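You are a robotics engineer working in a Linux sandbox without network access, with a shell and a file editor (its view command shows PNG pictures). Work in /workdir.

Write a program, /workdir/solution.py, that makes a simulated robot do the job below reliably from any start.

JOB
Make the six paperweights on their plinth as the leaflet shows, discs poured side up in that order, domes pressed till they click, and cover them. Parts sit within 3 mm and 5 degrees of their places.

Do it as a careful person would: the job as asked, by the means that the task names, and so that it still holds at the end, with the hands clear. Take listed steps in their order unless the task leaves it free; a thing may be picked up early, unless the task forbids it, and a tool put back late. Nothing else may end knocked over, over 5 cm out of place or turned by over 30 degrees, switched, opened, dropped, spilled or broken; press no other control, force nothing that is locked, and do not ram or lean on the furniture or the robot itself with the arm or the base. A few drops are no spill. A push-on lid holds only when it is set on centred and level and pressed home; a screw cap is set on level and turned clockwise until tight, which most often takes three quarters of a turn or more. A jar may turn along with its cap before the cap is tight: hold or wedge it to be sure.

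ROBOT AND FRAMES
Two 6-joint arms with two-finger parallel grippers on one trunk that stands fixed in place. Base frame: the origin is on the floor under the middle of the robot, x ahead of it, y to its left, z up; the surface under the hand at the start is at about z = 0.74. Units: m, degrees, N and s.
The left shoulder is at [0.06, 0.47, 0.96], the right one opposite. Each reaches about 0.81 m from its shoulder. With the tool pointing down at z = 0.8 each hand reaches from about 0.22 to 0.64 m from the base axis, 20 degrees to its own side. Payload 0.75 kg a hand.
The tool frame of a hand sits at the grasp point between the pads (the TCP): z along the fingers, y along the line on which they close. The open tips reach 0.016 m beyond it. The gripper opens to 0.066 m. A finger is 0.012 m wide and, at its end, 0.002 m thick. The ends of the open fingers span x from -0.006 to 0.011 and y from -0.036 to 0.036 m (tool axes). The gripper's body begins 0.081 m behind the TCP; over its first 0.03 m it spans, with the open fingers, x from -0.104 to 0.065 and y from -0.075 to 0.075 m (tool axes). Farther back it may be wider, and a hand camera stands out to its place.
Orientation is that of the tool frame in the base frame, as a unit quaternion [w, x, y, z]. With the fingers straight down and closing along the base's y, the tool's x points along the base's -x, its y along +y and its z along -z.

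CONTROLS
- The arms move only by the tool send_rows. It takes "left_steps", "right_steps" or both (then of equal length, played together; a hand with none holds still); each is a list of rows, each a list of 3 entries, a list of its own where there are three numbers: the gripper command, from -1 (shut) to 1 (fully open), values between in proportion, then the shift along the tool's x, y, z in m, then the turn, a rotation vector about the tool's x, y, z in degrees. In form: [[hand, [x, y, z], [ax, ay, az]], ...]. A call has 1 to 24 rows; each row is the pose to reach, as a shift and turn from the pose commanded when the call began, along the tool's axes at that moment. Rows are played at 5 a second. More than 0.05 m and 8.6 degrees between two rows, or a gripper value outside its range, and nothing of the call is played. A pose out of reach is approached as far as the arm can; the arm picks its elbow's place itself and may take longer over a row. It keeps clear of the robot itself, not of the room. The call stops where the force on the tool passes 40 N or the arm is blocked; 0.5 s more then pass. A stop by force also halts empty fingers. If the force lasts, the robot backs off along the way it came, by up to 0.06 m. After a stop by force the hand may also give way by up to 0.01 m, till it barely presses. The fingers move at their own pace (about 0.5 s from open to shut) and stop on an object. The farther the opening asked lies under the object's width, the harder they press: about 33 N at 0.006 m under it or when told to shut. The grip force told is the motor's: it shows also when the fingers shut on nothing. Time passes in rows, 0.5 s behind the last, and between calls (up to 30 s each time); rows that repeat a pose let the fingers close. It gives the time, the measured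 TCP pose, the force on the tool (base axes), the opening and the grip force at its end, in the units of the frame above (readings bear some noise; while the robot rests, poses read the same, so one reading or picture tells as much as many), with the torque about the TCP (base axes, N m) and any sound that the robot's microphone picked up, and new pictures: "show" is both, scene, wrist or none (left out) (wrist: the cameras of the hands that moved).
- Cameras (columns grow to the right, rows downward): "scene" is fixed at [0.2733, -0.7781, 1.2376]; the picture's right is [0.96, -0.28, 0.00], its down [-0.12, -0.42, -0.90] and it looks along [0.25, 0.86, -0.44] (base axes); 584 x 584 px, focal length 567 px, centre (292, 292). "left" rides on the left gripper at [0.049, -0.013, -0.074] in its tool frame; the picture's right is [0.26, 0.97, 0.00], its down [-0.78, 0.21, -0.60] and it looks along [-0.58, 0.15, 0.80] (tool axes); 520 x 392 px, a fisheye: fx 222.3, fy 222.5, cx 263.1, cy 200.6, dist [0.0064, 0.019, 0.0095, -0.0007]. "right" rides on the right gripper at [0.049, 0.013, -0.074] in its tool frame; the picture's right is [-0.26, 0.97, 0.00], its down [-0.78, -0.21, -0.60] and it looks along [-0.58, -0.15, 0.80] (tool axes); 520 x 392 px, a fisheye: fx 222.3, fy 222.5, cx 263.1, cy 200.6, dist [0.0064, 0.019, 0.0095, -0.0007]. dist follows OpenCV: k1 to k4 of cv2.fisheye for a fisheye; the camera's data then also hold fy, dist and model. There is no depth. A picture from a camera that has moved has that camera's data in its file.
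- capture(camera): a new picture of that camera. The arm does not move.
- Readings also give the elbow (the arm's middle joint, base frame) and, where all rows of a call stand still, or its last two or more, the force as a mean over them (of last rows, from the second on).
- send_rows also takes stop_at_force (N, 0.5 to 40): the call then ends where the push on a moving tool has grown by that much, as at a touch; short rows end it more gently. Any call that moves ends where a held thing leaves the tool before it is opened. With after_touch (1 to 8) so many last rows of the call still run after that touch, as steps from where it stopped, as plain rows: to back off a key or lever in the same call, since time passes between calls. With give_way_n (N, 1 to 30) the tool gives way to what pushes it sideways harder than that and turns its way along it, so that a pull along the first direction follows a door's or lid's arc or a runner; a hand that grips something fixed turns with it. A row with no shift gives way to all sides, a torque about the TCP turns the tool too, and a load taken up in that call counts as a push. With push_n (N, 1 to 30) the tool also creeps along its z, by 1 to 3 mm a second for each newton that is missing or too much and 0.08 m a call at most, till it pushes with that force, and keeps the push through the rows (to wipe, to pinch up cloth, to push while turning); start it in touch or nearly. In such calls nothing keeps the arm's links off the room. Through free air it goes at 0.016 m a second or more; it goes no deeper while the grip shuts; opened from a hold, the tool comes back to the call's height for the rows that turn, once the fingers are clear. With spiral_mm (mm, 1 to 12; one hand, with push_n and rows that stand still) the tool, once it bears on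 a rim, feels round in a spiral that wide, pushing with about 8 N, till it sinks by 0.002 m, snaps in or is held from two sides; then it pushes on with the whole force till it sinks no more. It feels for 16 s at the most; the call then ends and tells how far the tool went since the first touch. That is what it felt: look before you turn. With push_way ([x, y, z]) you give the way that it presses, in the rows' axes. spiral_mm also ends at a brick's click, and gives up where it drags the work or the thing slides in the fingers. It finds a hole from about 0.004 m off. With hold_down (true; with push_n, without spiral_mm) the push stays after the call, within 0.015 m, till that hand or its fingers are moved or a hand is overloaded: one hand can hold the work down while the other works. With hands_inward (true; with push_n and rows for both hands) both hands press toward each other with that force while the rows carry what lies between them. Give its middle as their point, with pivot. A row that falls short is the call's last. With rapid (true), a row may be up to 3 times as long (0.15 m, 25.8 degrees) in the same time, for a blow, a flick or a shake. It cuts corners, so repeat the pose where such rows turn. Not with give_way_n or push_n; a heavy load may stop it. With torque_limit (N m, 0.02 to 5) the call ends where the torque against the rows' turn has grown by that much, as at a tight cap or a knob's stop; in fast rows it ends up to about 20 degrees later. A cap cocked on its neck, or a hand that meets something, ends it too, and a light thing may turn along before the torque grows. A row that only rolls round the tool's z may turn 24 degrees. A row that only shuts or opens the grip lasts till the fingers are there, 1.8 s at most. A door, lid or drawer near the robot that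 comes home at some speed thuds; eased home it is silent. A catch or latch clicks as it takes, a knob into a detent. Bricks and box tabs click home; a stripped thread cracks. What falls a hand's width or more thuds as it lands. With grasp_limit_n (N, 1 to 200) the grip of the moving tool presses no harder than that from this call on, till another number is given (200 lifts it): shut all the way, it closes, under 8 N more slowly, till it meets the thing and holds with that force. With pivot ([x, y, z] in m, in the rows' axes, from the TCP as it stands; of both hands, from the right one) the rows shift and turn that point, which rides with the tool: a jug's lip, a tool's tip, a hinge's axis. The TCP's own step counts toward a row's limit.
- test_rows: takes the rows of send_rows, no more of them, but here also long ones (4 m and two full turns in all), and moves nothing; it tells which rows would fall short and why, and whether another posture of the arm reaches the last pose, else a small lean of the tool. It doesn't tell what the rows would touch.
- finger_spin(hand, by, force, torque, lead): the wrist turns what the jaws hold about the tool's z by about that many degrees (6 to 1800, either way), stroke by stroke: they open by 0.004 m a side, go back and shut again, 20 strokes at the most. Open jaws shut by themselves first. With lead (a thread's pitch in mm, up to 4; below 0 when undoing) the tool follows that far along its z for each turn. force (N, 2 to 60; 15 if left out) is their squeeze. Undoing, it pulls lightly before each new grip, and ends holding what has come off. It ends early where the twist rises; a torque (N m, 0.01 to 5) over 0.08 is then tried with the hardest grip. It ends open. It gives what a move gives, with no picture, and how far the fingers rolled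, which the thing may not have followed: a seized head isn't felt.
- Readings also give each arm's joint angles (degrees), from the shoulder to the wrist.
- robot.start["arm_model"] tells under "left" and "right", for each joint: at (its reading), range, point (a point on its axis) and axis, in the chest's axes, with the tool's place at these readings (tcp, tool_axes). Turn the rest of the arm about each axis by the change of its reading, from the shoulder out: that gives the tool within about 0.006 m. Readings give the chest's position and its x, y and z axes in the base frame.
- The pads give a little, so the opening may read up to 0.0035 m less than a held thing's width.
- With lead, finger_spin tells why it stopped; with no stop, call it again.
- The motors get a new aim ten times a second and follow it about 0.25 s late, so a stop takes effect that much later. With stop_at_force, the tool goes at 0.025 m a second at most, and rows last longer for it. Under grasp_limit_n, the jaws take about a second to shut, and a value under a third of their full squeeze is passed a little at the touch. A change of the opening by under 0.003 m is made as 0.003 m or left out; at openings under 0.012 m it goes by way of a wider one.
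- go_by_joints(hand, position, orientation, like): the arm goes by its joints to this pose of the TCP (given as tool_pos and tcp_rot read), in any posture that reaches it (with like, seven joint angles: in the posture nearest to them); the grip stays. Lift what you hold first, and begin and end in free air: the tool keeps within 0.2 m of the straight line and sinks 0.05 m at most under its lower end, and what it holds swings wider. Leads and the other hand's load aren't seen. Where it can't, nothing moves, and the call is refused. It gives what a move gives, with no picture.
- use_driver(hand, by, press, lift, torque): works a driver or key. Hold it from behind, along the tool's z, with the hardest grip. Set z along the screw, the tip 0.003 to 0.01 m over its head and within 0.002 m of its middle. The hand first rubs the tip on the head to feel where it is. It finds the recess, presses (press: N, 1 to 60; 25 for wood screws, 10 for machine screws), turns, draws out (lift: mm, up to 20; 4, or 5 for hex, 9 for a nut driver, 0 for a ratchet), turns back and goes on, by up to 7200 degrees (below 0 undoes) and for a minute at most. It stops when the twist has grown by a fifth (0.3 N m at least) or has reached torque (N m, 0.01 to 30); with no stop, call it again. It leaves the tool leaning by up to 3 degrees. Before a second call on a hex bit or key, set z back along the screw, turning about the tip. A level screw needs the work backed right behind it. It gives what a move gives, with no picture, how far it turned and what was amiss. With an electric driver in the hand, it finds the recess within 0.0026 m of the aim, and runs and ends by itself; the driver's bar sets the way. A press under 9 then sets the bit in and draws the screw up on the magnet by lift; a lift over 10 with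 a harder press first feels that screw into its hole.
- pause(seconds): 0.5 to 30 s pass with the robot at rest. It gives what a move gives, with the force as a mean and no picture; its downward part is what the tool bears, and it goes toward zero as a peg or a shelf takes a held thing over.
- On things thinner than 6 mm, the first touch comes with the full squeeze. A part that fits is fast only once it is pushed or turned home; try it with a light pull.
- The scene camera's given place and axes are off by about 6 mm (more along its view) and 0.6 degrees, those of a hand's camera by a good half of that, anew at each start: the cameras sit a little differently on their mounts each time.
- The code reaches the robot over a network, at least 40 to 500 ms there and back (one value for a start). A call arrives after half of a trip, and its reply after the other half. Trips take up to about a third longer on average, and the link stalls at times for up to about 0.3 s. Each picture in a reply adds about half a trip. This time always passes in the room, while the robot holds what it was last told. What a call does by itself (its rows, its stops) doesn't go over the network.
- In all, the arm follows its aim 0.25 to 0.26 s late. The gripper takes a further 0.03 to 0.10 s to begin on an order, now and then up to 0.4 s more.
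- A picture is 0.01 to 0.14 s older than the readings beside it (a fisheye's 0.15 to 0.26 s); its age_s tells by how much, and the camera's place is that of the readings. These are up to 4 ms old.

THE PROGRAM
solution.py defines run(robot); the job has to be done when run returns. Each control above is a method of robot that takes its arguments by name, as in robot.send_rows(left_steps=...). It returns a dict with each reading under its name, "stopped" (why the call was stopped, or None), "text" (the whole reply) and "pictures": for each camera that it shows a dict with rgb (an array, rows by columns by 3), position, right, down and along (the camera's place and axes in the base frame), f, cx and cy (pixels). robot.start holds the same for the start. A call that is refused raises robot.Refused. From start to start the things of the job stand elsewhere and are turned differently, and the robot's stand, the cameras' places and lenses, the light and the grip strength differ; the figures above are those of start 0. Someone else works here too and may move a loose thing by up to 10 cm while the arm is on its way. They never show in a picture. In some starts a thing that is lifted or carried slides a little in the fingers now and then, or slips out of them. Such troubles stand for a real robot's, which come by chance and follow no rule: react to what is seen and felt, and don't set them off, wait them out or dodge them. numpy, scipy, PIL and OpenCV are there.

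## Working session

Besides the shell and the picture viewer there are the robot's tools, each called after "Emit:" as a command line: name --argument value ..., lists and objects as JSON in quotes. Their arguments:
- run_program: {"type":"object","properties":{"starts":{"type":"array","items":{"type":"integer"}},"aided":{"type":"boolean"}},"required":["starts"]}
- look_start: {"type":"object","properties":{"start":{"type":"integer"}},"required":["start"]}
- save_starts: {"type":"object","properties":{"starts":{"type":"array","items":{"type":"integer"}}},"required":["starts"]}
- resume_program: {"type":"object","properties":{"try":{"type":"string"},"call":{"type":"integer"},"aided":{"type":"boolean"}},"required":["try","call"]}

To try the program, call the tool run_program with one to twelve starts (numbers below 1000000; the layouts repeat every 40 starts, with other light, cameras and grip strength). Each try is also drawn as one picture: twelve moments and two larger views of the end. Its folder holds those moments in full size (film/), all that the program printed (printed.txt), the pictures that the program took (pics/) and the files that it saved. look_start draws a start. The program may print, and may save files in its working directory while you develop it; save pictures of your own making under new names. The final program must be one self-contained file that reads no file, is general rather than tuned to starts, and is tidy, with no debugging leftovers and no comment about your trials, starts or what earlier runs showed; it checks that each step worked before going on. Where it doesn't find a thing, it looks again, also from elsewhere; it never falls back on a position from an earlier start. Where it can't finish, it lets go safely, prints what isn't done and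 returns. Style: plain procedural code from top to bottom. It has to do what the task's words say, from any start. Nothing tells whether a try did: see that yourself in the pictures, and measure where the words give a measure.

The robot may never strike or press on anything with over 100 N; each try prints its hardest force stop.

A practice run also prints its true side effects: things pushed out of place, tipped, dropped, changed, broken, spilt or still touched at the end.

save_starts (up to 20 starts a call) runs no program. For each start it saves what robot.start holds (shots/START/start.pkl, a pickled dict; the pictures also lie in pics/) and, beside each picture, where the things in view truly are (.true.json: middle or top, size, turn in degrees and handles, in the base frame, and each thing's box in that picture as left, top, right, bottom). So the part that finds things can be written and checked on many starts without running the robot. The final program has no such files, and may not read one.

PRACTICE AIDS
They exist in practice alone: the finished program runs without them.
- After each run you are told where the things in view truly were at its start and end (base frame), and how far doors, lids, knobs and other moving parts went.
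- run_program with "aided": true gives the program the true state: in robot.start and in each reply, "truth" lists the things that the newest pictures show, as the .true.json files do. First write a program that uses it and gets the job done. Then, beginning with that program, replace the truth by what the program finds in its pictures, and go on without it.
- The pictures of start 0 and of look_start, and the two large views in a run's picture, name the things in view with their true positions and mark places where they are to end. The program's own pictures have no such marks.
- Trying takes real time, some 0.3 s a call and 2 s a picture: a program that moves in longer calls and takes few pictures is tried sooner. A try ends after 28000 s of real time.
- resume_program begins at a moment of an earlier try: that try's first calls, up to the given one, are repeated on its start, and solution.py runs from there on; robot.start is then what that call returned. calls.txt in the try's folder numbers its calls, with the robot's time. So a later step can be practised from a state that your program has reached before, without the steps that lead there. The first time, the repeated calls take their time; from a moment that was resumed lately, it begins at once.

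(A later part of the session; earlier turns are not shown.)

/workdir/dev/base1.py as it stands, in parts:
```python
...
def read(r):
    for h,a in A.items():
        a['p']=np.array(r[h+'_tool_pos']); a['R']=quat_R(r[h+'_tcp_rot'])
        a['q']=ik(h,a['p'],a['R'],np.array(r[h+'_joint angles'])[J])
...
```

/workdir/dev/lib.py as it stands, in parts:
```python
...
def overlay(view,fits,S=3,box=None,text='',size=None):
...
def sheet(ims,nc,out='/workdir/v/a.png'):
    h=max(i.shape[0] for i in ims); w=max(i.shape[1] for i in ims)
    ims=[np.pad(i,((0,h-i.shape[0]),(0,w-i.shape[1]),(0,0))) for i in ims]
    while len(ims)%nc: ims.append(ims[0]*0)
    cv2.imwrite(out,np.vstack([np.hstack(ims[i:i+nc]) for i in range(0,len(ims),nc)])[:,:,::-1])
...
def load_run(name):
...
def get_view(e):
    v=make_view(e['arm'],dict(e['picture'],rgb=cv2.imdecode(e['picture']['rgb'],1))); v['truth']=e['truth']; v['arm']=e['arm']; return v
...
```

```bash
cd /workdir && cat src/b_kin.py src/c_vision.py src/e_parts.py
```

```text
# ---------------------------------------------------------------- the arms' geometry

def make_arm(start, name):
    model = start['arm_model'][name]
    arm = dict(name=name, axis=unit(np.array(model['axis'], float))[JOINTS], point=np.array(model['point'])[JOINTS],
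               zero=np.array(model['at'], float)[JOINTS], tcp=np.array(model['tcp']),
               tcp_axes=squared_up(model['tool_axes']), chest=np.array(start['chest position']),
               errors=np.zeros(6), lead=LEAD.copy(), load=np.zeros(6), grip=1.0, held=None, clicked=False, anchored=False,
               sightings=[])
    arm['base'] = arm['chest'] + arm['point'][0]
    read_arm(arm, start)
    arm['aim'] = arm['joints'].copy()
    picture = start['pictures'][name]
    pos, rot = tool_pose(arm)
    arm['eye'] = rot.T @ (picture['position'] - pos)
    arm['eye_axes'] = rot.T @ squared_up([picture['right'], picture['down'], picture['along']])
    return arm


def chain(arm, joints):
    """The tool's position and rotation at these joint angles, and its motion per degree of each."""
    rot, pos, axes, points = np.eye(3), arm['chest'], [], []
    for axis, point, angle in zip(arm['axis'], arm['point'], joints - arm['zero']):
        axes.append(rot @ axis)
        points.append(rot @ point + pos)
        step = turn(axis * np.radians(angle))
        pos = pos + rot @ (point - step @ point)
        rot = rot @ step
    pos = pos + rot @ arm['tcp']
    return pos, rot @ arm['tcp_axes'], np.radians(np.hstack([np.cross(axes, pos - np.array(points)), axes]).T)


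def solve_joints(arm, pos, rot, joints):
    """The joint angles near the given ones that put the tool at this pose."""
    for _ in range(40):
        now, axes, jacobian = chain(arm, joints)
        miss = np.r_[pos - now, turn_of(rot @ axes.T)]
        if np.abs(miss).max() < 2e-6:
            break
        step = np.linalg.lstsq(jacobian, miss, rcond=None)[0]
        joints = joints + step / max(1.0, np.abs(step).max() / 15)
    return joints


def solve_point(arm, point, to, joints):
    """The joint angles that take a point of the tool to a place by the waist, shoulder and wrist pitch alone."""
    joints, used = joints.copy(), [0, 1, 4]
    for _ in range(6):
        pos, rot, jacobian = chain(arm, joints)
        moves = jacobian[:3] + np.cross(jacobian[3:].T, rot @ point).T
        joints[used] += np.linalg.solve(moves[:, used], to - pos - rot @ point)
    return joints


def read_arm(arm, reply):
    """Take the joint angles from a reply, refined by the tool's pose, since both are rounded."""
    name = arm['name']
    joints = np.array(reply[name + '_joint angles'])[JOINTS]
    pos, rot, jacobian = chain(arm, joints)
    told = Rotation.from_quat(np.roll(reply[name + '_tcp_rot'], -1)).as_matrix()
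    miss = np.r_[reply[name + '_tool_pos'] - pos, turn_of(told @ rot.T), np.zeros(6)]
    noise = np.repeat([0.1 * MM, np.radians(0.05), 0.035, 0.035], 3)
    arm['joints'] = joints + np.linalg.lstsq(np.vstack([jacobian, np.eye(6)]) / noise[:, None], miss / noise, rcond=None)[0]
    arm['opening'] = reply[name + '_opening']


def tool_pose(arm):
    """Where the tool truly is, as far as the errors of the joints are known."""
    return chain(arm, arm['joints'] + arm['errors'])[:2]


def bearing(arm, point):
    return np.degrees(np.arctan2(point[1] - arm['base'][1], point[0] - arm['base'][0]))


def outward(arm, point):
    return unit(at_height(point - arm['base'], 0))


def pointing_down(arm, point, roll=0.0, lean=0.0):
    """The tool's rotation over a point: the camera toward the shoulder, then rolled, then leaning outward."""
    return yawed(bearing(arm, point)) @ turn([0, -np.radians(lean), 0]) @ yawed(roll) @ np.diag([-1.0, 1.0, -1.0])


def gripping(arm, point, roll=0.0, lean=0.0):
    """Like pointing_down, but leaning about the line on which the fingers close, so that this stays level."""
    return yawed(roll) @ pointing_down(arm, point, 0.0, lean)


def attitude(arm, point, rot):
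    """The roll and the lean for which pointing_down comes nearest to a rotation."""
    local = yawed(-bearing(arm, point)) @ rot @ np.diag([-1.0, 1.0, -1.0])
    return yaw_of(local), np.degrees(np.arcsin(-local[0, 2]))


def can_reach(arm, pos, rot, pitch=-90.0):
    """Whether the arm reaches a pose with the shoulder short of its stop and the wrist pitched down so far."""
    wrist = pos - WRIST * rot[:, 2] - arm['chest'] - arm['point'][1]
    span = np.linalg.norm(wrist)
    if span > STRETCH * (UPPER_ARM + FOREARM):
        return False
    shoulder = np.arccos(wrist[2] / span) - np.arccos((UPPER_ARM ** 2 + span ** 2 - FOREARM ** 2) / (2 * UPPER_ARM * span))
    outward = unit(at_height(wrist, 0))
    forearm = unit(wrist - UPPER_ARM * (np.sin(shoulder) * outward + np.cos(shoulder) * UP))
    under = np.cross(np.cross(UP, outward), forearm)
    return np.degrees(shoulder) - arm['errors'][1] < SHOULDER_STOP and under @ rot[:, 2] >= np.sin(np.radians(pitch))


def least_lean(arm, point, roll=0.0):
    return next((lean for lean in range(50) if can_reach(arm, point, pointing_down(arm, point, roll, lean))), 50)



def within_reach(arm, pos, rot):
    """A position, drawn in toward the shoulder by as little as brings it within reach."""
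    places = [pos - back * MM * outward(arm, pos) for back in range(0, 200, 2)]
    return next((place for place in places if can_reach(arm, place, rot)), pos)

# ---------------------------------------------------------------- pictures

def make_view(arm, picture):
    """A picture with the best known place of its camera."""
    pos, rot = tool_pose(arm)
    view = dict(image=cv2.GaussianBlur(picture['rgb'].astype(np.float32), (0, 0), 0.6),
                focal=np.array([picture['f'], picture['fy']]), centre=np.array([picture['cx'], picture['cy']]),
                lens=np.r_[picture['dist'][::-1], 1.0], joints=arm['joints'].copy(), opening=arm['opening'],
                tool_pos=pos, tool_rot=rot, pos=pos + rot @ arm['eye'], rot=rot @ arm['eye_axes'])
    view['free'] = free_pixels(view, arm['held'])
    view['glare'] = cv2.erode((view['image'].min(2) > 238).astype(np.uint8), np.ones((3, 3), np.uint8))
    return view


def project(view, points):
    local = (points - view['pos']) @ view['rot']
    off_axis = np.hypot(local[..., 0], local[..., 1]) + 1e-9
    angle = np.minimum(np.arctan2(off_axis, local[..., 2]), 1.5)
    scale = angle * np.polyval(view['lens'], angle ** 2) / off_axis
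    return local[..., :2] * scale[..., None] * view['focal'] + view['centre']


def sample(image, pixels, mode=cv2.INTER_LINEAR):
    grid = pixels.astype(np.float32)
    return cv2.remap(image, grid if grid.ndim == 3 else grid[None], None, mode)


def is_free(view, points):
    return sample(view['free'], project(view, points), cv2.INTER_NEAREST).reshape(points.shape[:-1]) > 0


def free_pixels(view, held):
    """The mask of the pixels that show the room: within the lens's circle, past the fingers and what they hold."""
    free = np.zeros(view['image'].shape[:2], np.uint8)
    cv2.circle(free, tuple(int(c) for c in view['centre']), 240, 1, -1)
    free[:4] = free[-4:] = 0
    for side in (-1, 1):
        corners = (FINGER_OUTLINE * MM + [0, view['opening'] / 2, 0]) * [1, side, 1]
        outline = np.concatenate([np.linspace(a, b, 8) for a, b in zip(corners, np.roll(corners, -1, 0))])
        pixels = project(view, outline @ view['tool_rot'].T + view['tool_pos']).round().astype(np.int32)
        cv2.fillPoly(free, [pixels], 0)
        cv2.polylines(free, [pixels], True, 0, 7)
    if held:
        rings = [circle_edges((r + 2) * MM, z * MM, 24)[:, :3] for r, *heights in SHAPES[held['kind']]['hull'] for z in heights]
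        pixels = project(view, (np.vstack(rings) @ held['rot'].T + held['pos']) @ view['tool_rot'].T + view['tool_pos'])
        cv2.fillConvexPoly(free, cv2.convexHull(pixels.round().astype(np.int32)), 0)
    return free


def top_view(view, centre, half, z, step=MM):
    """The picture laid onto the level z: colours, what is seen of it, and each cell's place."""
    x, y = np.meshgrid(*[c + np.arange(-h, h, step) for c, h in zip(centre, half)], indexing='ij')
    cells = np.stack([x, y, np.full_like(x, z)], -1)
    return sample(view['image'], project(view, cells)), is_free(view, cells), cells


# An edge model has a row for each point: its place, the edge's direction, and 1 if the picture is
# brighter to the left of that direction as seen from above, -1 if darker, 0 if it may be either.

def line_edges(a, b, count, sign=0):
    a, b = np.asarray(a, float), np.asarray(b, float)
    points = a + (np.arange(count)[:, None] + 0.5) / count * (b - a)
    return np.c_[points, np.tile(unit(b - a), (count, 1)), np.full(count, sign)]


def circle_edges(radius, z, count, sign=0, centre=(0.0, 0.0)):
    angle = (np.arange(count) + 0.5) * 2 * np.pi / count
    c, s, none = np.cos(angle), np.sin(angle), np.zeros(count)
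    return np.stack([centre[0] + radius * c, centre[1] + radius * s, none + z, -s, c, none, none + sign], 1)


def box_edges(half, z, counts, sign=0):
    corners = [np.r_[half * way, z] for way in ((-1, -1), (1, -1), (1, 1), (-1, 1))]
    return np.vstack([line_edges(corners[i], corners[(i + 1) % 4], counts[i % 2], sign) for i in range(4)])


def edge_evidence(view, image, points, tangents, signs, reach, faint):
    """For each point, how much the picture looks like its edge at each quarter pixel across it."""
    pixels = project(view, points)
    along = unit(project(view, points + tangents * 0.1 * MM) - pixels)
    across = np.stack([along[:, 1], -along[:, 0]], 1)
    steps = np.arange(-4 * reach - 3, 4 * reach + 4) / 4
    grid = pixels[:, None] + steps[:, None] * across[:, None]
    strip = sum(sample(image, grid + k * along[:, None], cv2.INTER_CUBIC) for k in (-1, 0, 1)) / 3
    slope = (strip[:, 6:] - strip[:, :-6]).reshape(len(points), len(steps) - 6, -1) / 1.5
    slope = np.where(signs[:, None] == 0, np.sqrt((slope ** 2).mean(2)), np.maximum(0, slope.mean(2) * signs[:, None]))
    crest = ndimage.maximum_filter1d(slope, 13, axis=1) + 1e-6
    evidence = slope / (slope + faint) * (slope / crest) ** 3
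    evidence[:, [0, -1]] = 0
    return pixels, across, evidence


def best_shift(evidence, gain, start, tries):
    """The change of the parameters, in standard deviations, that lays the most points on edges."""
    random = np.random.default_rng(0)
    weights, axes = np.linalg.eigh(gain.T @ gain / len(gain))
    rows = np.arange(len(gain)) * evidence.shape[1]
    middle, last = evidence.shape[1] // 2, evidence.shape[1] - 1
    best = np.zeros((1, gain.shape[1]))
    for stride, blur in ((middle / 10, 1.0), (1.5, 0.7), (0.8, 0.4), (0.4, 0.25), (0.2, 0.25), (0.07, 0.25)):
        table = ndimage.gaussian_filter1d(evidence, 4 * blur, axis=1).ravel()
        width = 1 / np.sqrt(np.maximum(weights, 0) / stride ** 2 + 1 / min(1.2, stride) ** 2)
        count = tries if len(best) == 1 else tries // 4
        trial = best[np.arange(count) % len(best)] + random.standard_normal((count, len(width))) * width @ axes.T
        trial = np.vstack([best, trial])
        index = np.clip(trial @ (4 * gain.T) + (middle + 0.5), 0, last).astype(np.int32)
        score = 0.5 * table[index + rows].sum(1) - 0.5 * ((trial + start) ** 2).sum(1)
        best = trial[np.argsort(-score)[:30]]
    return best[0]


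def fit_edges(view, model, pos, rot, spread, image=None, faint=4.0, tries=4000, masked=True):
    """Move an edge model till it lies on the picture's edges.

    model(pos, rot) gives the edges that can be seen at that pose. The rows of spread are the ways in
    which the pose may be off (turn and shift, base axes), each by one standard deviation.
    Gives the pose, how well its edges show (0 to 1), and how many of its points were in view.
    """
    image = view['image'] if image is None else image
    state = np.zeros(len(spread))
    found = dict(pos=pos, rot=rot, quality=0.0, count=0)
    for most in (40, 6, 3):
        edges = model(found['pos'], found['rot'])
        arms, tangents = edges[:, :3] @ found['rot'].T, edges[:, 3:6] @ found['rot'].T
        keep = is_free(view, arms + found['pos']) if masked and len(edges) else np.ones(len(edges), bool)
        if keep.sum() < 12:
            return dict(found, quality=0.0, count=0)
        points, arms = arms[keep] + found['pos'], arms[keep]
        moves = np.cross(spread[:, None, :3], arms) + spread[:, None, 3:]
        slides = (project(view, points + 0.01 * moves) - project(view, points)) * 100
        reach = int(np.clip(2.5 * np.sqrt((slides ** 2).sum((0, 2)).mean()) + 2, 3, most))
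        pixels, across, evidence = edge_evidence(view, image, points, tangents[keep], edges[keep, 6], reach, faint)
        gain = (slides * across).sum(2).T
        shift = best_shift(evidence, gain, state, tries if most > 6 else min(tries, 2400))
        state = state + shift
        index = np.clip(4 * (gain @ shift + reach) + 0.5, 0, 8 * reach).astype(int)
        change = state @ spread
        telling = sample(view['glare'], pixels + across * (gain @ shift)[:, None], cv2.INTER_NEAREST)[0] == 0
        found = dict(pos=pos + change[3:], rot=turn(change[:3]) @ rot, count=int(telling.sum()),
                     quality=float(evidence[np.arange(len(points)), index] @ telling / max(telling.sum(), 1)))
    found['edges'] = edges[keep]  #DBG
    return found


def spread_of(turns, shifts, axes=np.eye(3)):
    """The spread of a pose from its errors about (degrees) and along (mm) the given axes."""
    rows = [np.r_[np.radians(t) * axis, 0, 0, 0] for t, axis in zip(turns, axes.T) if t]
    return np.array(rows + [np.r_[0, 0, 0, s * MM * axis] for s, axis in zip(shifts, axes.T) if s])



# ---------------------------------------------------------------- finding the round parts

def colours_at(view, fit, radius, z, near_side=False):
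    """The colours on a circle of a fitted part, as far as they are in view."""
    ring = circle_edges(radius * MM, z * MM, 36)[:, :3] @ fit['rot'].T
    keep = is_free(view, ring + fit['pos'])
    if near_side:
        keep &= unit(at_height(view['pos'] - fit['pos'], 0)) @ ring.T > 0.3 * radius * MM
    return sample(view['image'], project(view, ring + fit['pos']))[0][keep]


def warmth(colours):
    """About 0 for steel, 0.4 for wood and 1 for brass."""
    return np.log((colours[..., 0] + 8) / (colours[..., 2] + 8))


def name_part(view, fit):
    """What a fitted round thing is, by its colours: a setting, a dome, a disc's colour, the cover's knob, or None."""
    if fit['kind'] == 'knob':
        colours = np.vstack([colours_at(view, fit, r, 12) for r in (5, 9)] + [colours_at(view, fit, 11, 6, True)])
        fit['tone'] = np.percentile(warmth(colours), [30, 70]) if len(colours) else 0  #DBG
        return 'knob' if len(colours) > 40 and np.percentile(warmth(colours), 70) > 0.7 else None
    if fit['kind'] == 'disc':
        colours = np.vstack([colours_at(view, fit, r, 7) for r in (5, 9, 12.5)] + [colours_at(view, fit, 15, 4.5, True)])
        if len(colours) < 40:
            return None
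        hue, saturation, _ = cv2.cvtColor(np.clip(colours[None], 0, 255) / 255, cv2.COLOR_RGB2HSV)[0].T
        vivid = saturation >= np.percentile(saturation, 70)
        mean = (saturation * np.exp(1j * np.radians(hue)))[vivid].mean()
        fit['tone'] = (np.degrees(np.angle(mean)) % 360, abs(mean))  #DBG
        return min(HUES, key=lambda c: abs(wrapped(np.degrees(np.angle(mean)) - HUES[c]))) if abs(mean) > 0.2 else None
    ring = np.vstack([colours_at(view, fit, 20, 11.5), colours_at(view, fit, 21.3, 8, True)])
    middle = np.vstack([colours_at(view, fit, r, 15) for r in (7, 13)])
    if min(len(ring), len(middle)) < 16:
        return None
    fit['tone'] = (np.percentile(warmth(ring), 70), np.median(warmth(middle)))  #DBG
    if np.percentile(1 - (ring[:, 2] + 8) / (ring[:, 1] + 8), 70) > 0.33 and np.percentile(warmth(ring), 70) > np.median(warmth(middle)) + 0.33:
        return 'dome'
    return 'setting' if np.median(warmth(middle)) < 0.27 else None


def round_spots(view, centre, radii, z):
    """The places on a level about which edges run in circles between two radii (mm), the clearest first."""
    step = 1.25 * MM
    colours, seen, cells = top_view(view, centre, (0.2, 0.2), z, step)
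    colours = cv2.GaussianBlur(colours, (0, 0), 0.8)
    slope = cv2.Sobel(colours, -1, 0, 1) / 8 + 1j * cv2.Sobel(colours, -1, 1, 0) / 8
    doubled = (slope ** 2).mean(2) / ((np.abs(slope) ** 2).mean(2) + 6) * seen
    grid = np.add.outer(np.arange(-20, 21), 1j * np.arange(-20, 21)) * step / MM
    ring = (np.abs(grid) >= radii[0]) & (np.abs(grid) <= radii[1])
    kernel = ring * np.exp(2j * np.angle(grid)) / ring.sum()
    score = sum(cv2.filter2D(np.float32(part(doubled)), -1, np.float32(part(kernel))) for part in (np.real, np.imag))
    peaks = (score == ndimage.maximum_filter(score, 25)) & (score > 0.22)
    return cells[peaks][np.argsort(-score[peaks])[:20]]


def measure_part(view, kind, pos, rot, doubt, tries=6000, slack=2.5):
    """Fit and name a part, level if that explains the picture, or else tilted. Its place is least sure along doubt."""
    place = np.vstack([spread_of([0, 0, 0], [slack, slack, 1.5]), np.r_[0, 0, 0, doubt]])
    level, tilted = [fit_part(view, kind, pos, axes, np.vstack([spread_of([tilt, tilt, 0], [0, 0, 0]), place]), tries=count)
                     for axes, tilt, count in ((np.eye(3), 1, tries), (rot, 12, 2 * tries))]
    fit = tilted if tilted['quality'] > level['quality'] + 0.05 else level
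    return dict(fit, name=name_part(view, fit), doubt=unit(fit['pos'] - view['pos']) * np.linalg.norm(doubt))


def is_clear(fit):
    """Whether a fit shows a part of its kind clearly enough to believe it."""
    named = fit['name'] in HUES if fit['kind'] == 'disc' else fit['name'] == fit['kind']
    return named and fit['count'] > 30 and fit['quality'] > CLEAR[fit['kind']]


def find_parts(view, centre, kind, plinth):
    """Fit a part of a kind to every round thing that a picture shows about a place."""
    *radii, rim, level = RIMS[kind]
    fits = []
    for spot in round_spots(view, centre, radii, level):
        sight = unit(spot - view['pos'])
        raised = spot + sight * (0.012 if kind == 'knob' else 0.009 + rim) / sight[2]
        on_plinth = (np.abs((raised - plinth[0]) @ plinth[1])[:2] < PLINTH_HALF).all()
        doubt, tries, slack = (10, 9000, 4.0) if kind == 'knob' else (7, 3000, 2.5)
        fits.append(measure_part(view, kind, (raised if on_plinth else spot) - rim * UP, np.eye(3), doubt * MM * sight, tries, slack))
    return [fit for fit in fits if fit['name'] and fit['count'] > 30]
```

```bash
cd /workdir; cat dev/lib.py dev/res.py dev/dbg.py dev/lg.sh dev/sum.sh
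```

```text
# offline loader: the program's sources as one namespace, and helpers to look at fits
import glob,pickle,json,sys,os,time
for _f in sorted(glob.glob('/workdir/src/*.py')): exec(compile(open(_f).read(),_f,'exec'))
np.set_printoptions(precision=2,suppress=True,linewidth=200)
def old_run(name):
    return pickle.load(open(f'/workdir/runs/{name}/log.pkl','rb'))
def overlay(view,fits,S=3,box=None,text='',size=None):
    im=np.clip(view['image'],0,255).astype(np.uint8)
    px=[project(view,f['edges'][:,:3]@f['rot'].T+f['pos']) for f in fits if f and 'edges' in f]
    if box is None: box=(0,0,520,392)
    elif np.isscalar(box):
        c=((px[0].max(0)+px[0].min(0))/2).astype(int) if px else (260,196)
        x0=int(np.clip(c[0]-box,0,520-2*box)); y0=int(np.clip(c[1]-box,0,392-2*box)); box=(x0,y0,x0+2*box,y0+2*box)
    x0,y0,x1,y1=box
    im=cv2.resize(im[y0:y1,x0:x1],None,fx=S,fy=S,interpolation=cv2.INTER_CUBIC)
    for p,col in zip(px,[(255,0,0),(0,200,0),(0,80,255),(255,0,255),(0,255,255),(255,255,0)]*5):
        for u in (p-[x0,y0]+0.5)*S: cv2.circle(im,(int(u[0]),int(u[1])),1,col,-1)
    im=im[::-1,::-1].copy(); cv2.putText(im,str(text),(3,14),0,0.5,(0,255,255),1); return im
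def sheet(ims,nc,out='/workdir/v/a.png'):
    h=max(i.shape[0] for i in ims); w=max(i.shape[1] for i in ims)
    ims=[np.pad(i,((0,h-i.shape[0]),(0,w-i.shape[1]),(0,0))) for i in ims]
    while len(ims)%nc: ims.append(ims[0]*0)
    cv2.imwrite(out,np.vstack([np.hstack(ims[i:i+nc]) for i in range(0,len(ims),nc)])[:,:,::-1])
def note(*a): print(*a)
def keep(*a,**k): pass
def load_run(name):
    d=glob.glob(f'/workdir/runs/{name}*')[0]; V={}; K=[]
    with open(d+'/views.pkl','rb') as f:
        while True:
            try: e=pickle.load(f)
            except Exception: break
            if 'tag' in e: K.append(e)
            else: V[e['n']]=e
    return V,K
def get_view(e):
    v=make_view(e['arm'],dict(e['picture'],rgb=cv2.imdecode(e['picture']['rgb'],1))); v['truth']=e['truth']; v['arm']=e['arm']; return v
DBG={}
def sub(f,a,b):
    f='/workdir/src/'+f if not f.startswith('/') else f
    f=glob.glob(f+'*')[0]; s=open(f).read(); assert a in s,(f,a); open(f,'w').write(s.replace(a,b))
def resume(robot,name,call):
    with open('/workdir/runs/%s/views.pkl'%name,'rb') as f:
        while True:
            e=pickle.load(f)
            if e.get('tag')=='state' and e['call']==call: break
    DBG['call']=call; job=e['job']
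    if 'arms' not in job: job['arms']=e['arms']
    for a in job['arms'].values(): read_arm(a,robot.start); a.setdefault('clicked',False)
    if 'feet' not in job: job['feet']={c:at_height(m['setting'],0) for c,m in job['made'].items()}; job['made']={c:list(m) for c,m in job['made'].items()}
    return job

import pickle, os, time
np.set_printoptions(precision=2, suppress=True, linewidth=220)
DBG = dict(log=open('log.txt', 'w'), views=open('views.pkl', 'wb'), n=0, call=0, truth=[], tag='')
def fmt(x):
    if isinstance(x, (float, np.floating)): return '%.3g' % x if abs(x) < 1 else '%.1f' % x
    if isinstance(x, (tuple, list)): return '(' + ' '.join(fmt(y) for y in x) + ')'
    if isinstance(x, np.ndarray) and x.ndim == 1: return '[' + ' '.join('%.2f' % y if abs(y) < 10 else '%.1f' % y for y in x) + ']'
    return str(x)
def note(*a): print('c%d v%d' % (DBG['call'], DBG['n'] - 1), *[fmt(x) for x in a], file=DBG['log'], flush=True)
def trace(arm, reply):
    DBG['call'] += 1
    DBG['truth'] = reply.get('truth', DBG['truth'])
    extra = [l for l in reply['text'].split('\n') if not l.strip().startswith(('left', 'right', 'chest', 'clock', 'stops so far')) and l.strip() and 'picture' not in l and len(l) < 300]
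    if reply['stopped'] or extra: note('REPLY', reply['stopped'], extra, reply[arm['name'] + '_contact_force'])
def keep_view(arm, view, picture, reply):
    if DBG.get('last') is picture: DBG['n'] -= 1
    DBG['last'] = picture
    light = {k: v for k, v in arm.items() if k not in ('first_view', 'sightings')}
    pic = dict(picture, rgb=cv2.imencode('.png', picture['rgb'])[1])
    pickle.dump(dict(n=DBG['n'], call=DBG['call'], arm=light, picture=pic, truth=reply.get('truth'), clock=reply.get('clock')), DBG['views']); DBG['views'].flush()
    DBG['n'] += 1
def keep(tag, **things):
    pickle.dump(dict(tag=tag, n=DBG['n'] - 1, **things), DBG['views']); DBG['views'].flush()
#!/bin/bash
# lg.sh run [from-pattern] : short log
f=$(ls -d /workdir/runs/$1*|head -1)/log.txt
grep -v "miss\|  held\|  plinth\|survey\|  foot\|gap \|grasp\|shut\|REPLY None (stops so far" $f | sed 's/(the readings are.*pose//; s/-\?[0-9.]*e-1[0-9]/0/' | cut -c1-${W:-150} | sed -n "/${2:-.}/,\$p"
#!/bin/bash
# sum.sh run : setbacks and oddities
for d in /workdir/runs/$1*; do echo "== $d"; grep "SETBACK\|SLIP\|placed False\|closer\|REPLY [^N]\|misfit\|search" $d/log.txt | sed 's/(the readings are.*pose//; s/-\?[0-9.]*e-[01][0-9]/0/g' | cut -c1-${W:-170}; done
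```

```bash
cd /workdir && ls runs | tail -8; grep -n "" runs/027_start11*/log.txt | grep -A40 "===== disc yellow" | head -90 | cut -c1-200
```

```text
024_start3
025_start3
026_start3
027_start10
027_start11
027_start12
027_start3
027_start9
282:c146 v58 ===== disc yellow
283:c147 v58    miss [0.05 0.14 -0.04 0.07 -0.07 -0.28] [0.37 0.73 -1.00]
284:c147 v59 survey yellow ((yellow [481.7 -288.0 756.9] 0.847) (pink [647.0 -120.3 747.7] 0.587) (orange [478.0 -350.9 755.0] 0.774) (yellow [657.0 -309.4 750.7] 0.678) (yellow [486.1 -222.2 748.6] 0
285:c148 v59    miss [0.04 0.10 -0.01 -0.14 0.01 0.27] [-0.24 -0.07 -0.80]
286:c148 v60 hover yellow 0.778 50 [2.33 -1.52 1.33] [484.1 -289.6 758.3] tilt 0.0748 (8.39e-15 -0)
287:c149 v60    miss [-0.06 0.10 0.02 0.08 0.25 0.05] [-1.36 -0.37 -0.99]
288:c150 v60    miss [0.04 -0.04 0.07 -0.01 0.18 0.01] [-0.98 0.22 -0.01]
289:c151 v60 shut [1.11 0.14 0.85] 28.1 plan [1.75 -0.14 19.2]
290:c152 v60    miss [0.31 -0.09 0.07 -0.22 -0.05 0.35] [0.08 2.43 0.58]
291:c152 v61    held 0.654 50 [1.07 -0.32 19.3] tilt [-0.46 9.68 0.05]
292:c152 v61    plinth 0.704 162 [-1.67 -1.04 -0.19] tilt 0.628
293:c152 v61 gap disc yellow [5.39 0.73 31.0]
294:c153 v61    miss [0.02 -0.17 0.13 -0.25 0.01 0.33] [-0.33 -0.46 0.96]
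295:c153 v61 start 10.0 (-0.13 10.0) [2.64 -0.57 16.9]
296:c154 v61    miss [-0.14 -0.27 0.08 0.51 0.06 -0.71] [0.08 -0.07 2.11]
297:c155 v61    miss [0.10 -0.21 -0.08 0.10 -0.65 0.02] [3.35 1.34 2.94]
298:c155 v62    held 0.747 50 [0.98 -0.38 19.5] tilt [0.13 10.5 0.08]
299:c155 v62    plinth 0.709 145 [0.19 0.09 0.17] tilt 0.583
300:c155 v62 gap disc yellow [0.55 1.37 6.44]
301:c155 v62 stroke 3 along -0.541 off 1.5 depth 4.3 tilt 10.5
302:c156 v62    miss [0.10 -0.31 -0.02 0.11 -0.54 0.26] [2.91 1.29 3.42]
303:c156 v63    held 0.793 50 [1.08 -0.31 19.2] tilt [0.16 9.34 0.09]
304:c156 v63    plinth 0.633 150 [0.01 -0.21 0.01] tilt 0.462
305:c156 v63 gap disc yellow [-2.15 1.36 6.77]
306:c156 v63 stroke 5.5 along 2.2 off 2.5 depth 3.7 tilt 9.3
307:c158 v63    miss [-0.19 -0.09 0.26 -0.22 -0.38 0.05] [0.02 -2.39 -0.25]
308:c159 v63    miss [-0.19 -0.02 0.01 0.24 0.38 -0.26] [-1.33 -1.30 -0.26]
309:c159 v64    plinth 0.618 184 [-0.19 0.57 0.12] tilt 0.457
310:c159 v64 placed False disc yellow None (0.28 44 [0.16 0.39 -0.08] 0) (0.439 44 [3.67 -0.47 5.22] 10.8)
311:c160 v64    miss [-0.10 0.01 -0.38 0.20 0.15 -0.23] [1.56 -0.46 1.93]
312:c160 v65    plinth 0.639 174 [-0.56 -0.15 -0.14] tilt 0.516
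313:c160 v65 placed False disc yellow None (0.34 44 [0.46 0.91 0.13] 0) (0.349 44 [1.45 0.13 2.58] 2.7)
314:c160 v65 ===== disc yellow
315:c161 v65    miss [-0.08 0.08 -0.14 0.02 0.08 -0.32] [0.22 -0.67 0.01]
316:c161 v66 survey yellow ((yellow [281.1 76.9 764.8] 0.721) (pink [311.1 -80.2 772.4] 0.701) (blue [280.8 -18.4 773.4] 0.581) (yellow [418.7 274.5 753.0] 0.563) (yellow [404.6 122.4 756.9] 0.317) (o
317:c162 v66    miss [-0.07 -0.27 1.08 -0.04 -0.38 0.13] [-2.88 -0.84 -2.91]
318:c162 v67 hover yellow 0.728 50 [1.39 0.48 0.66] [282.5 77.3 765.4] tilt 16.5 (-14.9 3.9)
319:c163 v67    miss [-0.14 -0.14 -0.20 0.39 -0.04 -0.47] [1.26 -0.25 2.24]
320:c163 v68 hover yellow 0.716 50 [1.85 -0.03 -1.65] [284.4 77.3 763.8] tilt 13.9 (-14.2 11.0)
321:c164 v68    miss [-0.04 -0.33 0.88 0.23 -0.43 -0.19] [-1.76 0.31 -1.54]
322:c164 v69 hover yellow 0.717 50 [-0.50 -0.37 0.83] [283.9 76.9 764.6] tilt 15.5 (-14.6 4.1)
323:c165 v69    miss [-0.03 -0.13 0.29 0.13 -0.27 -0.22] [-0.08 0.18 -0.22]
324:c166 v69    miss [0.24 -0.15 -0.80 -0.17 0.92 0.80] [1.18 1.76 5.79]
325:c167 v69    miss [0.26 -0.63 0.20 -0.21 -0.05 0.30] [1.30 2.23 5.73]
326:c168 v69    miss [0.21 -0.55 0.00 -0.03 0.14 -0.12] [1.25 2.16 5.76]
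327:c169 v69    miss [0.21 -0.45 -0.18 0.00 0.25 -0.01] [1.41 2.19 5.65]
328:c170 v69    miss [0.23 -0.53 -0.00 -0.07 0.07 0.08] [1.47 2.25 5.66]
329:c171 v69 shut [-0.71 -1.55 3.67] 0 plan [3.68 1.58 16.3]
330:c171 v69 SETBACK the disc was not gripped
331:c171 v69 ===== disc yellow
332:c172 v69    miss [-0.30 -0.60 0.71 -0.30 -0.29 0.13] [-1.26 -4.12 2.28]
333:c172 v70 survey yellow ((yellow [306.6 163.3 740.5] 0.838) (yellow [422.6 287.6 754.6] 0.648) (blue [281.8 -17.8 772.7] 0.542) (yellow [494.6 295.4 751.2] 0.576) (yellow [405.7 125.4 756.0] 0.319)
334:c173 v70    miss [0.05 0.39 0.46 -0.13 -0.70 0.26] [-1.23 0.43 -6.51]
335:c173 v71 hover yellow 0.716 50 [0.54 2.99 -3.08] [307.1 166.3 737.4] tilt 0.362 (-4.72e-17 30.0)
336:c174 v71    miss [-0.06 0.32 0.11 0.15 -0.57 -0.19] [0.05 -0.28 -3.57]
337:c175 v71    miss [-0.02 0.37 -0.63 -0.02 0.43 0.05] [0.45 -0.43 -0.91]
338:c176 v71 shut [-0.85 3.24 1.66] 28.1 plan [8.62 -3.30 18.8]
339:c177 v71    miss [0.13 0.41 -0.13 -0.03 -0.27 -0.03] [0.68 1.24 -2.83]
340:c177 v72    held 0.517 50 [7.30 -0.19 19.2] tilt [-0.43 -9.47 0.17]
341:c177 v72    plinth 0.725 145 [1.92 -1.15 -0.17] tilt 0.604
342:c177 v72 gap disc yellow [-1.07 3.32 27.4]
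343:c178 v72    miss [-0.28 0.48 0.14 0.25 -0.09 -0.29] [-1.98 -2.23 -5.36]
344:c179 v72    miss [-0.11 -0.07 -0.06 0.07 -0.21 0.19] [1.26 -0.92 1.36]
345:c179 v72 start -10.0 (-0.369 20.3) [-1.58 -0.91 17.3]
346:c180 v72    miss [0.08 -0.10 0.02 -0.08 -0.38 0.09] [1.39 0.69 1.39]
347:c181 v72    miss [0.03 -0.31 0.11 -0.52 0.35 0.48] [-0.85 -0.66 1.95]
348:c181 v73    held 0.557 50 [7.31 -0.22 19.3] tilt [0.19 -8.66 -0.13]
349:c181 v73    plinth 0.73 135 [0.69 0.13 0.16] tilt 0.486
350:c181 v73 gap disc yellow [1.65 -0.17 5.53]
351:c181 v73 stroke 3 along 1.6 off 1.7 depth 4.7 tilt 8.7
352:c183 v73    miss [0.04 0.02 -0.18 0.01 0.03 -0.20] [0.97 0.36 0.81]
353:c184 v73    miss [-0.01 0.08 -0.03 -0.12 0.12 0.08] [-0.41 -0.44 -0.77]
354:c184 v74    plinth 0.714 178 [-1.48 0.69 -0.05] tilt 0.498
355:c184 v74 placed True disc yellow yellow (0.818 44 [0.02 0.37 -0.34] 0) (0.829 44 [-0.10 0.77 -0.93] 1.2)
356:c184 v74 ===== disc purple
357:c185 v74    miss [-0.35 0.35 -0.38 0.09 0.21 -0.08] [0.78 -2.88 -1.12]
358:c185 v75 survey purple ((purple [647.3 -121.3 748.7] 0.578) (orange [478.1 -350.4 755.9] 0.757) (yellow [648.8 -307.0 746.7] 0.502) (yellow [487.9 -222.6 751.1] 0.395) (yellow [483.7 -289.1 752.6]
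359:c186 v75    miss [-0.31 0.31 -0.36 0.41 0.17 -0.35] [0.51 -1.78 -1.23]
360:c186 v76 survey purple ((yellow [629.3 -286.2 753.4] 0.748) (pink [654.6 -118.6 748.8] 0.583) (teal [783.1 -482.0 752.5] 0.61) (teal [684.0 -485.0 751.9] 0.528) (yellow [563.6 -464.7 754.1] 0.444)
361:c187 v76    miss [-0.09 0.24 -0.32 0.13 0.08 -0.08] [1.23 -0.40 -0.19]
362:c187 v77 survey purple ((orange [483.3 -348.4 757.3] 0.747) (yellow [493.6 -220.0 747.5] 0.424) (teal [711.0 -498.7 753.7] 0.572) (yellow [528.1 -594.3 751.7] 0.376) (yellow [558.4 -473.8 755.4] 0
363:c188 v77    miss [0.03 0.02 -0.19 -0.21 0.07 -0.15] [0.84 -0.43 0.93]
364:c188 v78 survey purple ((teal [421.8 -351.1 753.6] 0.812) (purple [430.1 -225.2 753.0] 0.768) (orange [480.4 -354.9 753.7] 0.741) (yellow [478.0 -228.9 752.4] 0.404) (yellow [310.8 -125.0 750.2] 0
365:c189 v78    miss [0.07 0.03 0.01 -0.20 0.10 0.48] [-0.48 -0.02 -0.31]
366:c189 v79 hover purple 0.698 50 [-1.71 -1.42 3.55] [428.4 -226.6 756.5] tilt 0.373 (-74.6 -0)
367:c190 v79    miss [0.07 0.17 -0.37 -0.06 0.44 0.35] [0.49 0.33 0.08]
368:c191 v79    miss [-0.06 0.10 0.40 0.16 -0.06 -0.33] [-2.90 -0.09 -2.36]
369:c192 v79    miss [0.01 0.29 -0.01 0.00 0.21 -0.21] [-1.65 0.01 -2.30]
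370:c193 v79    miss [-0.01 0.24 -0.03 -0.01 0.27 -0.00] [-1.49 -0.13 -1.81]
371:c194 v79    miss [-0.03 0.17 -0.01 -0.20 0.11 0.10] [-0.81 -0.77 -1.25]
```

```bash
cd /workdir && sed -n 150,185p runs/027_start11*/calls.txt | cut -c1-220; cat dev/exp17.py; cat dev/sh.py
```

```text
150 354.6 s send_rows
151 355.8 s send_rows
152 360.7 s send_rows
153 362.4 s send_rows
154 363.9 s send_rows
155 365.7 s send_rows
156 367.7 s send_rows
157 368.9 s send_rows
158 370.5 s send_rows
159 372.4 s send_rows
160 374.2 s send_rows
161 376.6 s send_rows
162 379.7 s send_rows
163 381.9 s send_rows
164 384.0 s send_rows
165 385.6 s send_rows
166 387.0 s send_rows
167 388.4 s send_rows
168 389.9 s send_rows
169 391.3 s send_rows
170 392.7 s send_rows
171 394.0 s send_rows
172 396.8 s send_rows
173 400.7 s send_rows
174 402.2 s send_rows
175 403.7 s send_rows
176 404.9 s send_rows
177 408.6 s send_rows
178 410.5 s send_rows
179 411.9 s send_rows
180 413.4 s send_rows
181 415.2 s send_rows
182 416.6 s send_rows
183 418.2 s send_rows
184 420.2 s send_rows
185 425.1 s send_rows
def run(robot):
    job=resume(robot,RUN,CALL); arm=job['arms']['right']
    try:
        add_cover(robot,arm,job)
    except (Failed,Setback) as e: print('FAILED',e)
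    park(robot,arm)
# sh.py run half nc n1 n2 ... : sheet of views with their fits
exec(open('/workdir/dev/lib.py').read())
V,K=load_run(sys.argv[1]); half=int(sys.argv[2]); ims=[]
for n in map(int,sys.argv[4:]):
    fits=[]
    for k in K:
        if k['n']==n and k['tag'] in('gap','placed','hover','fit'): fits=k.get('fits') or [k['fit']]
    ims.append(overlay(get_view(V[n]),fits,S=max(1,round(170/half)) if half else 1,box=half or None,text=n))
sheet(ims,int(sys.argv[3]))
```

```bash
cd /workdir && cat > solution.py <<'EOF'
import numpy as np, cv2
def run(robot):
    print(robot.start['right_opening'], robot.start['right_contact_force'], robot.start['right_tool_pos'])
    g = lambda mm: 2*mm/66-1
    r = robot.send_rows(right_steps=[[g(38.1),[0,0,0],[0,0,0]]]*2, show='both')
    print(r['right_opening'], r['right_contact_force'], r['right_tool_pos'])
    r = robot.send_rows(right_steps=[[g(38.1),[0,0,0],[0,0,0]]]*2, show='both')
    print(r['right_opening'], r['right_contact_force'], r['right_tool_pos'])
    r = robot.send_rows(right_steps=[[g(38.1),[0,0,-0.01],[0,0,0]],[g(38.1),[0,0,-0.02],[0,0,0]],[g(38.1),[0,0,-0.02],[0,0,0]]], show='both')
    print(r['right_opening'], r['right_contact_force'], r['right_tool_pos'])
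EOF
ls runs/027_start11
```

```text
calls.txt
film
film.png
log.txt
pics
printed.txt
solution.py
views.pkl
```

Emit:
resume_program --try "027_start11" --call 156

```text
start 11: the program ran to its end; ended at 372 s after 3 calls; force stops 0; side effects: none; picture: runs/028_start11/film.png
truly, at the start (base frame, m): slate plinth middle [0.468, -0.035, 0.752], turned -63.0 degrees; metal setting middle [0.455, 0.221, 0.758], turned -87.0 degrees; teal poured disc middle [0.435, -0.36, 0.759], turned -93.0 degrees; metal setting middle [0.459, 0.15, 0.758], turned -87.0 degrees; orange poured disc middle [0.493, -0.364, 0.759], turned -93.0 degrees; metal setting middle [0.527, 0.225, 0.758], turned -87.0 degrees; purple poured disc middle [0.443, -0.237, 0.759], turned -93.0 degrees; metal setting middle [0.531, 0.153, 0.758], turned -87.0 degrees; yellow poured disc middle [0.497, -0.302, 0.759], turned -93.0 degrees; metal setting middle [0.599, 0.229, 0.758], turned -87.0 degrees; blue poured disc middle [0.501, -0.24, 0.759], turned -93.0 degrees; metal setting middle [0.635, 0.127, 0.758], turned 22.0 degrees; pink poured disc middle [0.439, -0.298, 0.759], turned -93.0 degrees; clear cover middle [0.622, -0.309, 0.784], turned -93.0 degrees; glass dome middle [0.447, 0.365, 0.76], turned -87.0 degrees; glass dome middle [0.451, 0.293, 0.76], turned -87.0 degrees
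truly, at the end (base frame, m): slate plinth middle [0.334, -0.012, 0.752], turned -63.0 degrees; metal setting middle [0.333, -0.085, 0.77], turned -117.0 degrees; teal poured disc middle [0.435, -0.36, 0.759], turned -93.0 degrees; metal setting middle [0.303, -0.027, 0.77], turned -112.0 degrees; orange poured disc middle [0.493, -0.364, 0.759], turned -93.0 degrees; metal setting middle [0.274, 0.032, 0.77], turned -104.0 degrees; purple poured disc middle [0.443, -0.237, 0.759], turned -93.0 degrees; metal setting middle [0.393, -0.055, 0.77], turned -109.0 degrees; yellow poured disc middle [0.302, 0.07, 0.773], turned 16.0 degrees; metal setting middle [0.362, 0.003, 0.77], turned -115.0 degrees; blue poured disc middle [0.303, -0.026, 0.775], turned -52.0 degrees; metal setting middle [0.334, 0.061, 0.77], turned -3.0 degrees; pink poured disc middle [0.332, -0.086, 0.775], turned -62.0 degrees; clear cover middle [0.622, -0.309, 0.784], turned -93.0 degrees; glass dome middle [0.447, 0.365, 0.76], turned -87.0 degrees; glass dome middle [0.451, 0.293, 0.76], turned -87.0 degrees
0.0281 [-1.3, -1.3, 5.3] [0.2665, 0.0418, 0.7925]
0.038 [-4.7, -8.9, 2.7] [0.265, 0.0388, 0.7888]
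0.038 [-4.8, -7.9, 2.9] [0.2651, 0.0388, 0.7887]
0.0382 [5.8, 15.4, -7.2] [0.2635, 0.0321, 0.7941]
```

```bash
cd /workdir && ls runs/028_start11/pics; python3 - <<'EOF'
import cv2,glob,numpy as np
fs=sorted(glob.glob('/workdir/runs/028_start11/pics/*right.png'))
exec(open('/workdir/dev/lib.py').read())
V,K=load_run('027_start11')
ims=[overlay(get_view(V[63]),[],S=3,box=(150,110,370,330),text='before')]
for f in fs:
    im=cv2.imread(f)[:,:,::-1][110:330,150:370]; im=cv2.resize(im,None,fx=3,fy=3,interpolation=cv2.INTER_CUBIC)[::-1,::-1]; ims.append(im)
sheet(ims,2)
EOF
```

```text
191_right.json
191_right.png
193_right.json
193_right.png
193_scene.json
193_scene.png
194_right.json
194_right.png
194_scene.json
194_scene.png
195_right.json
195_right.png
195_scene.json
195_scene.png
```

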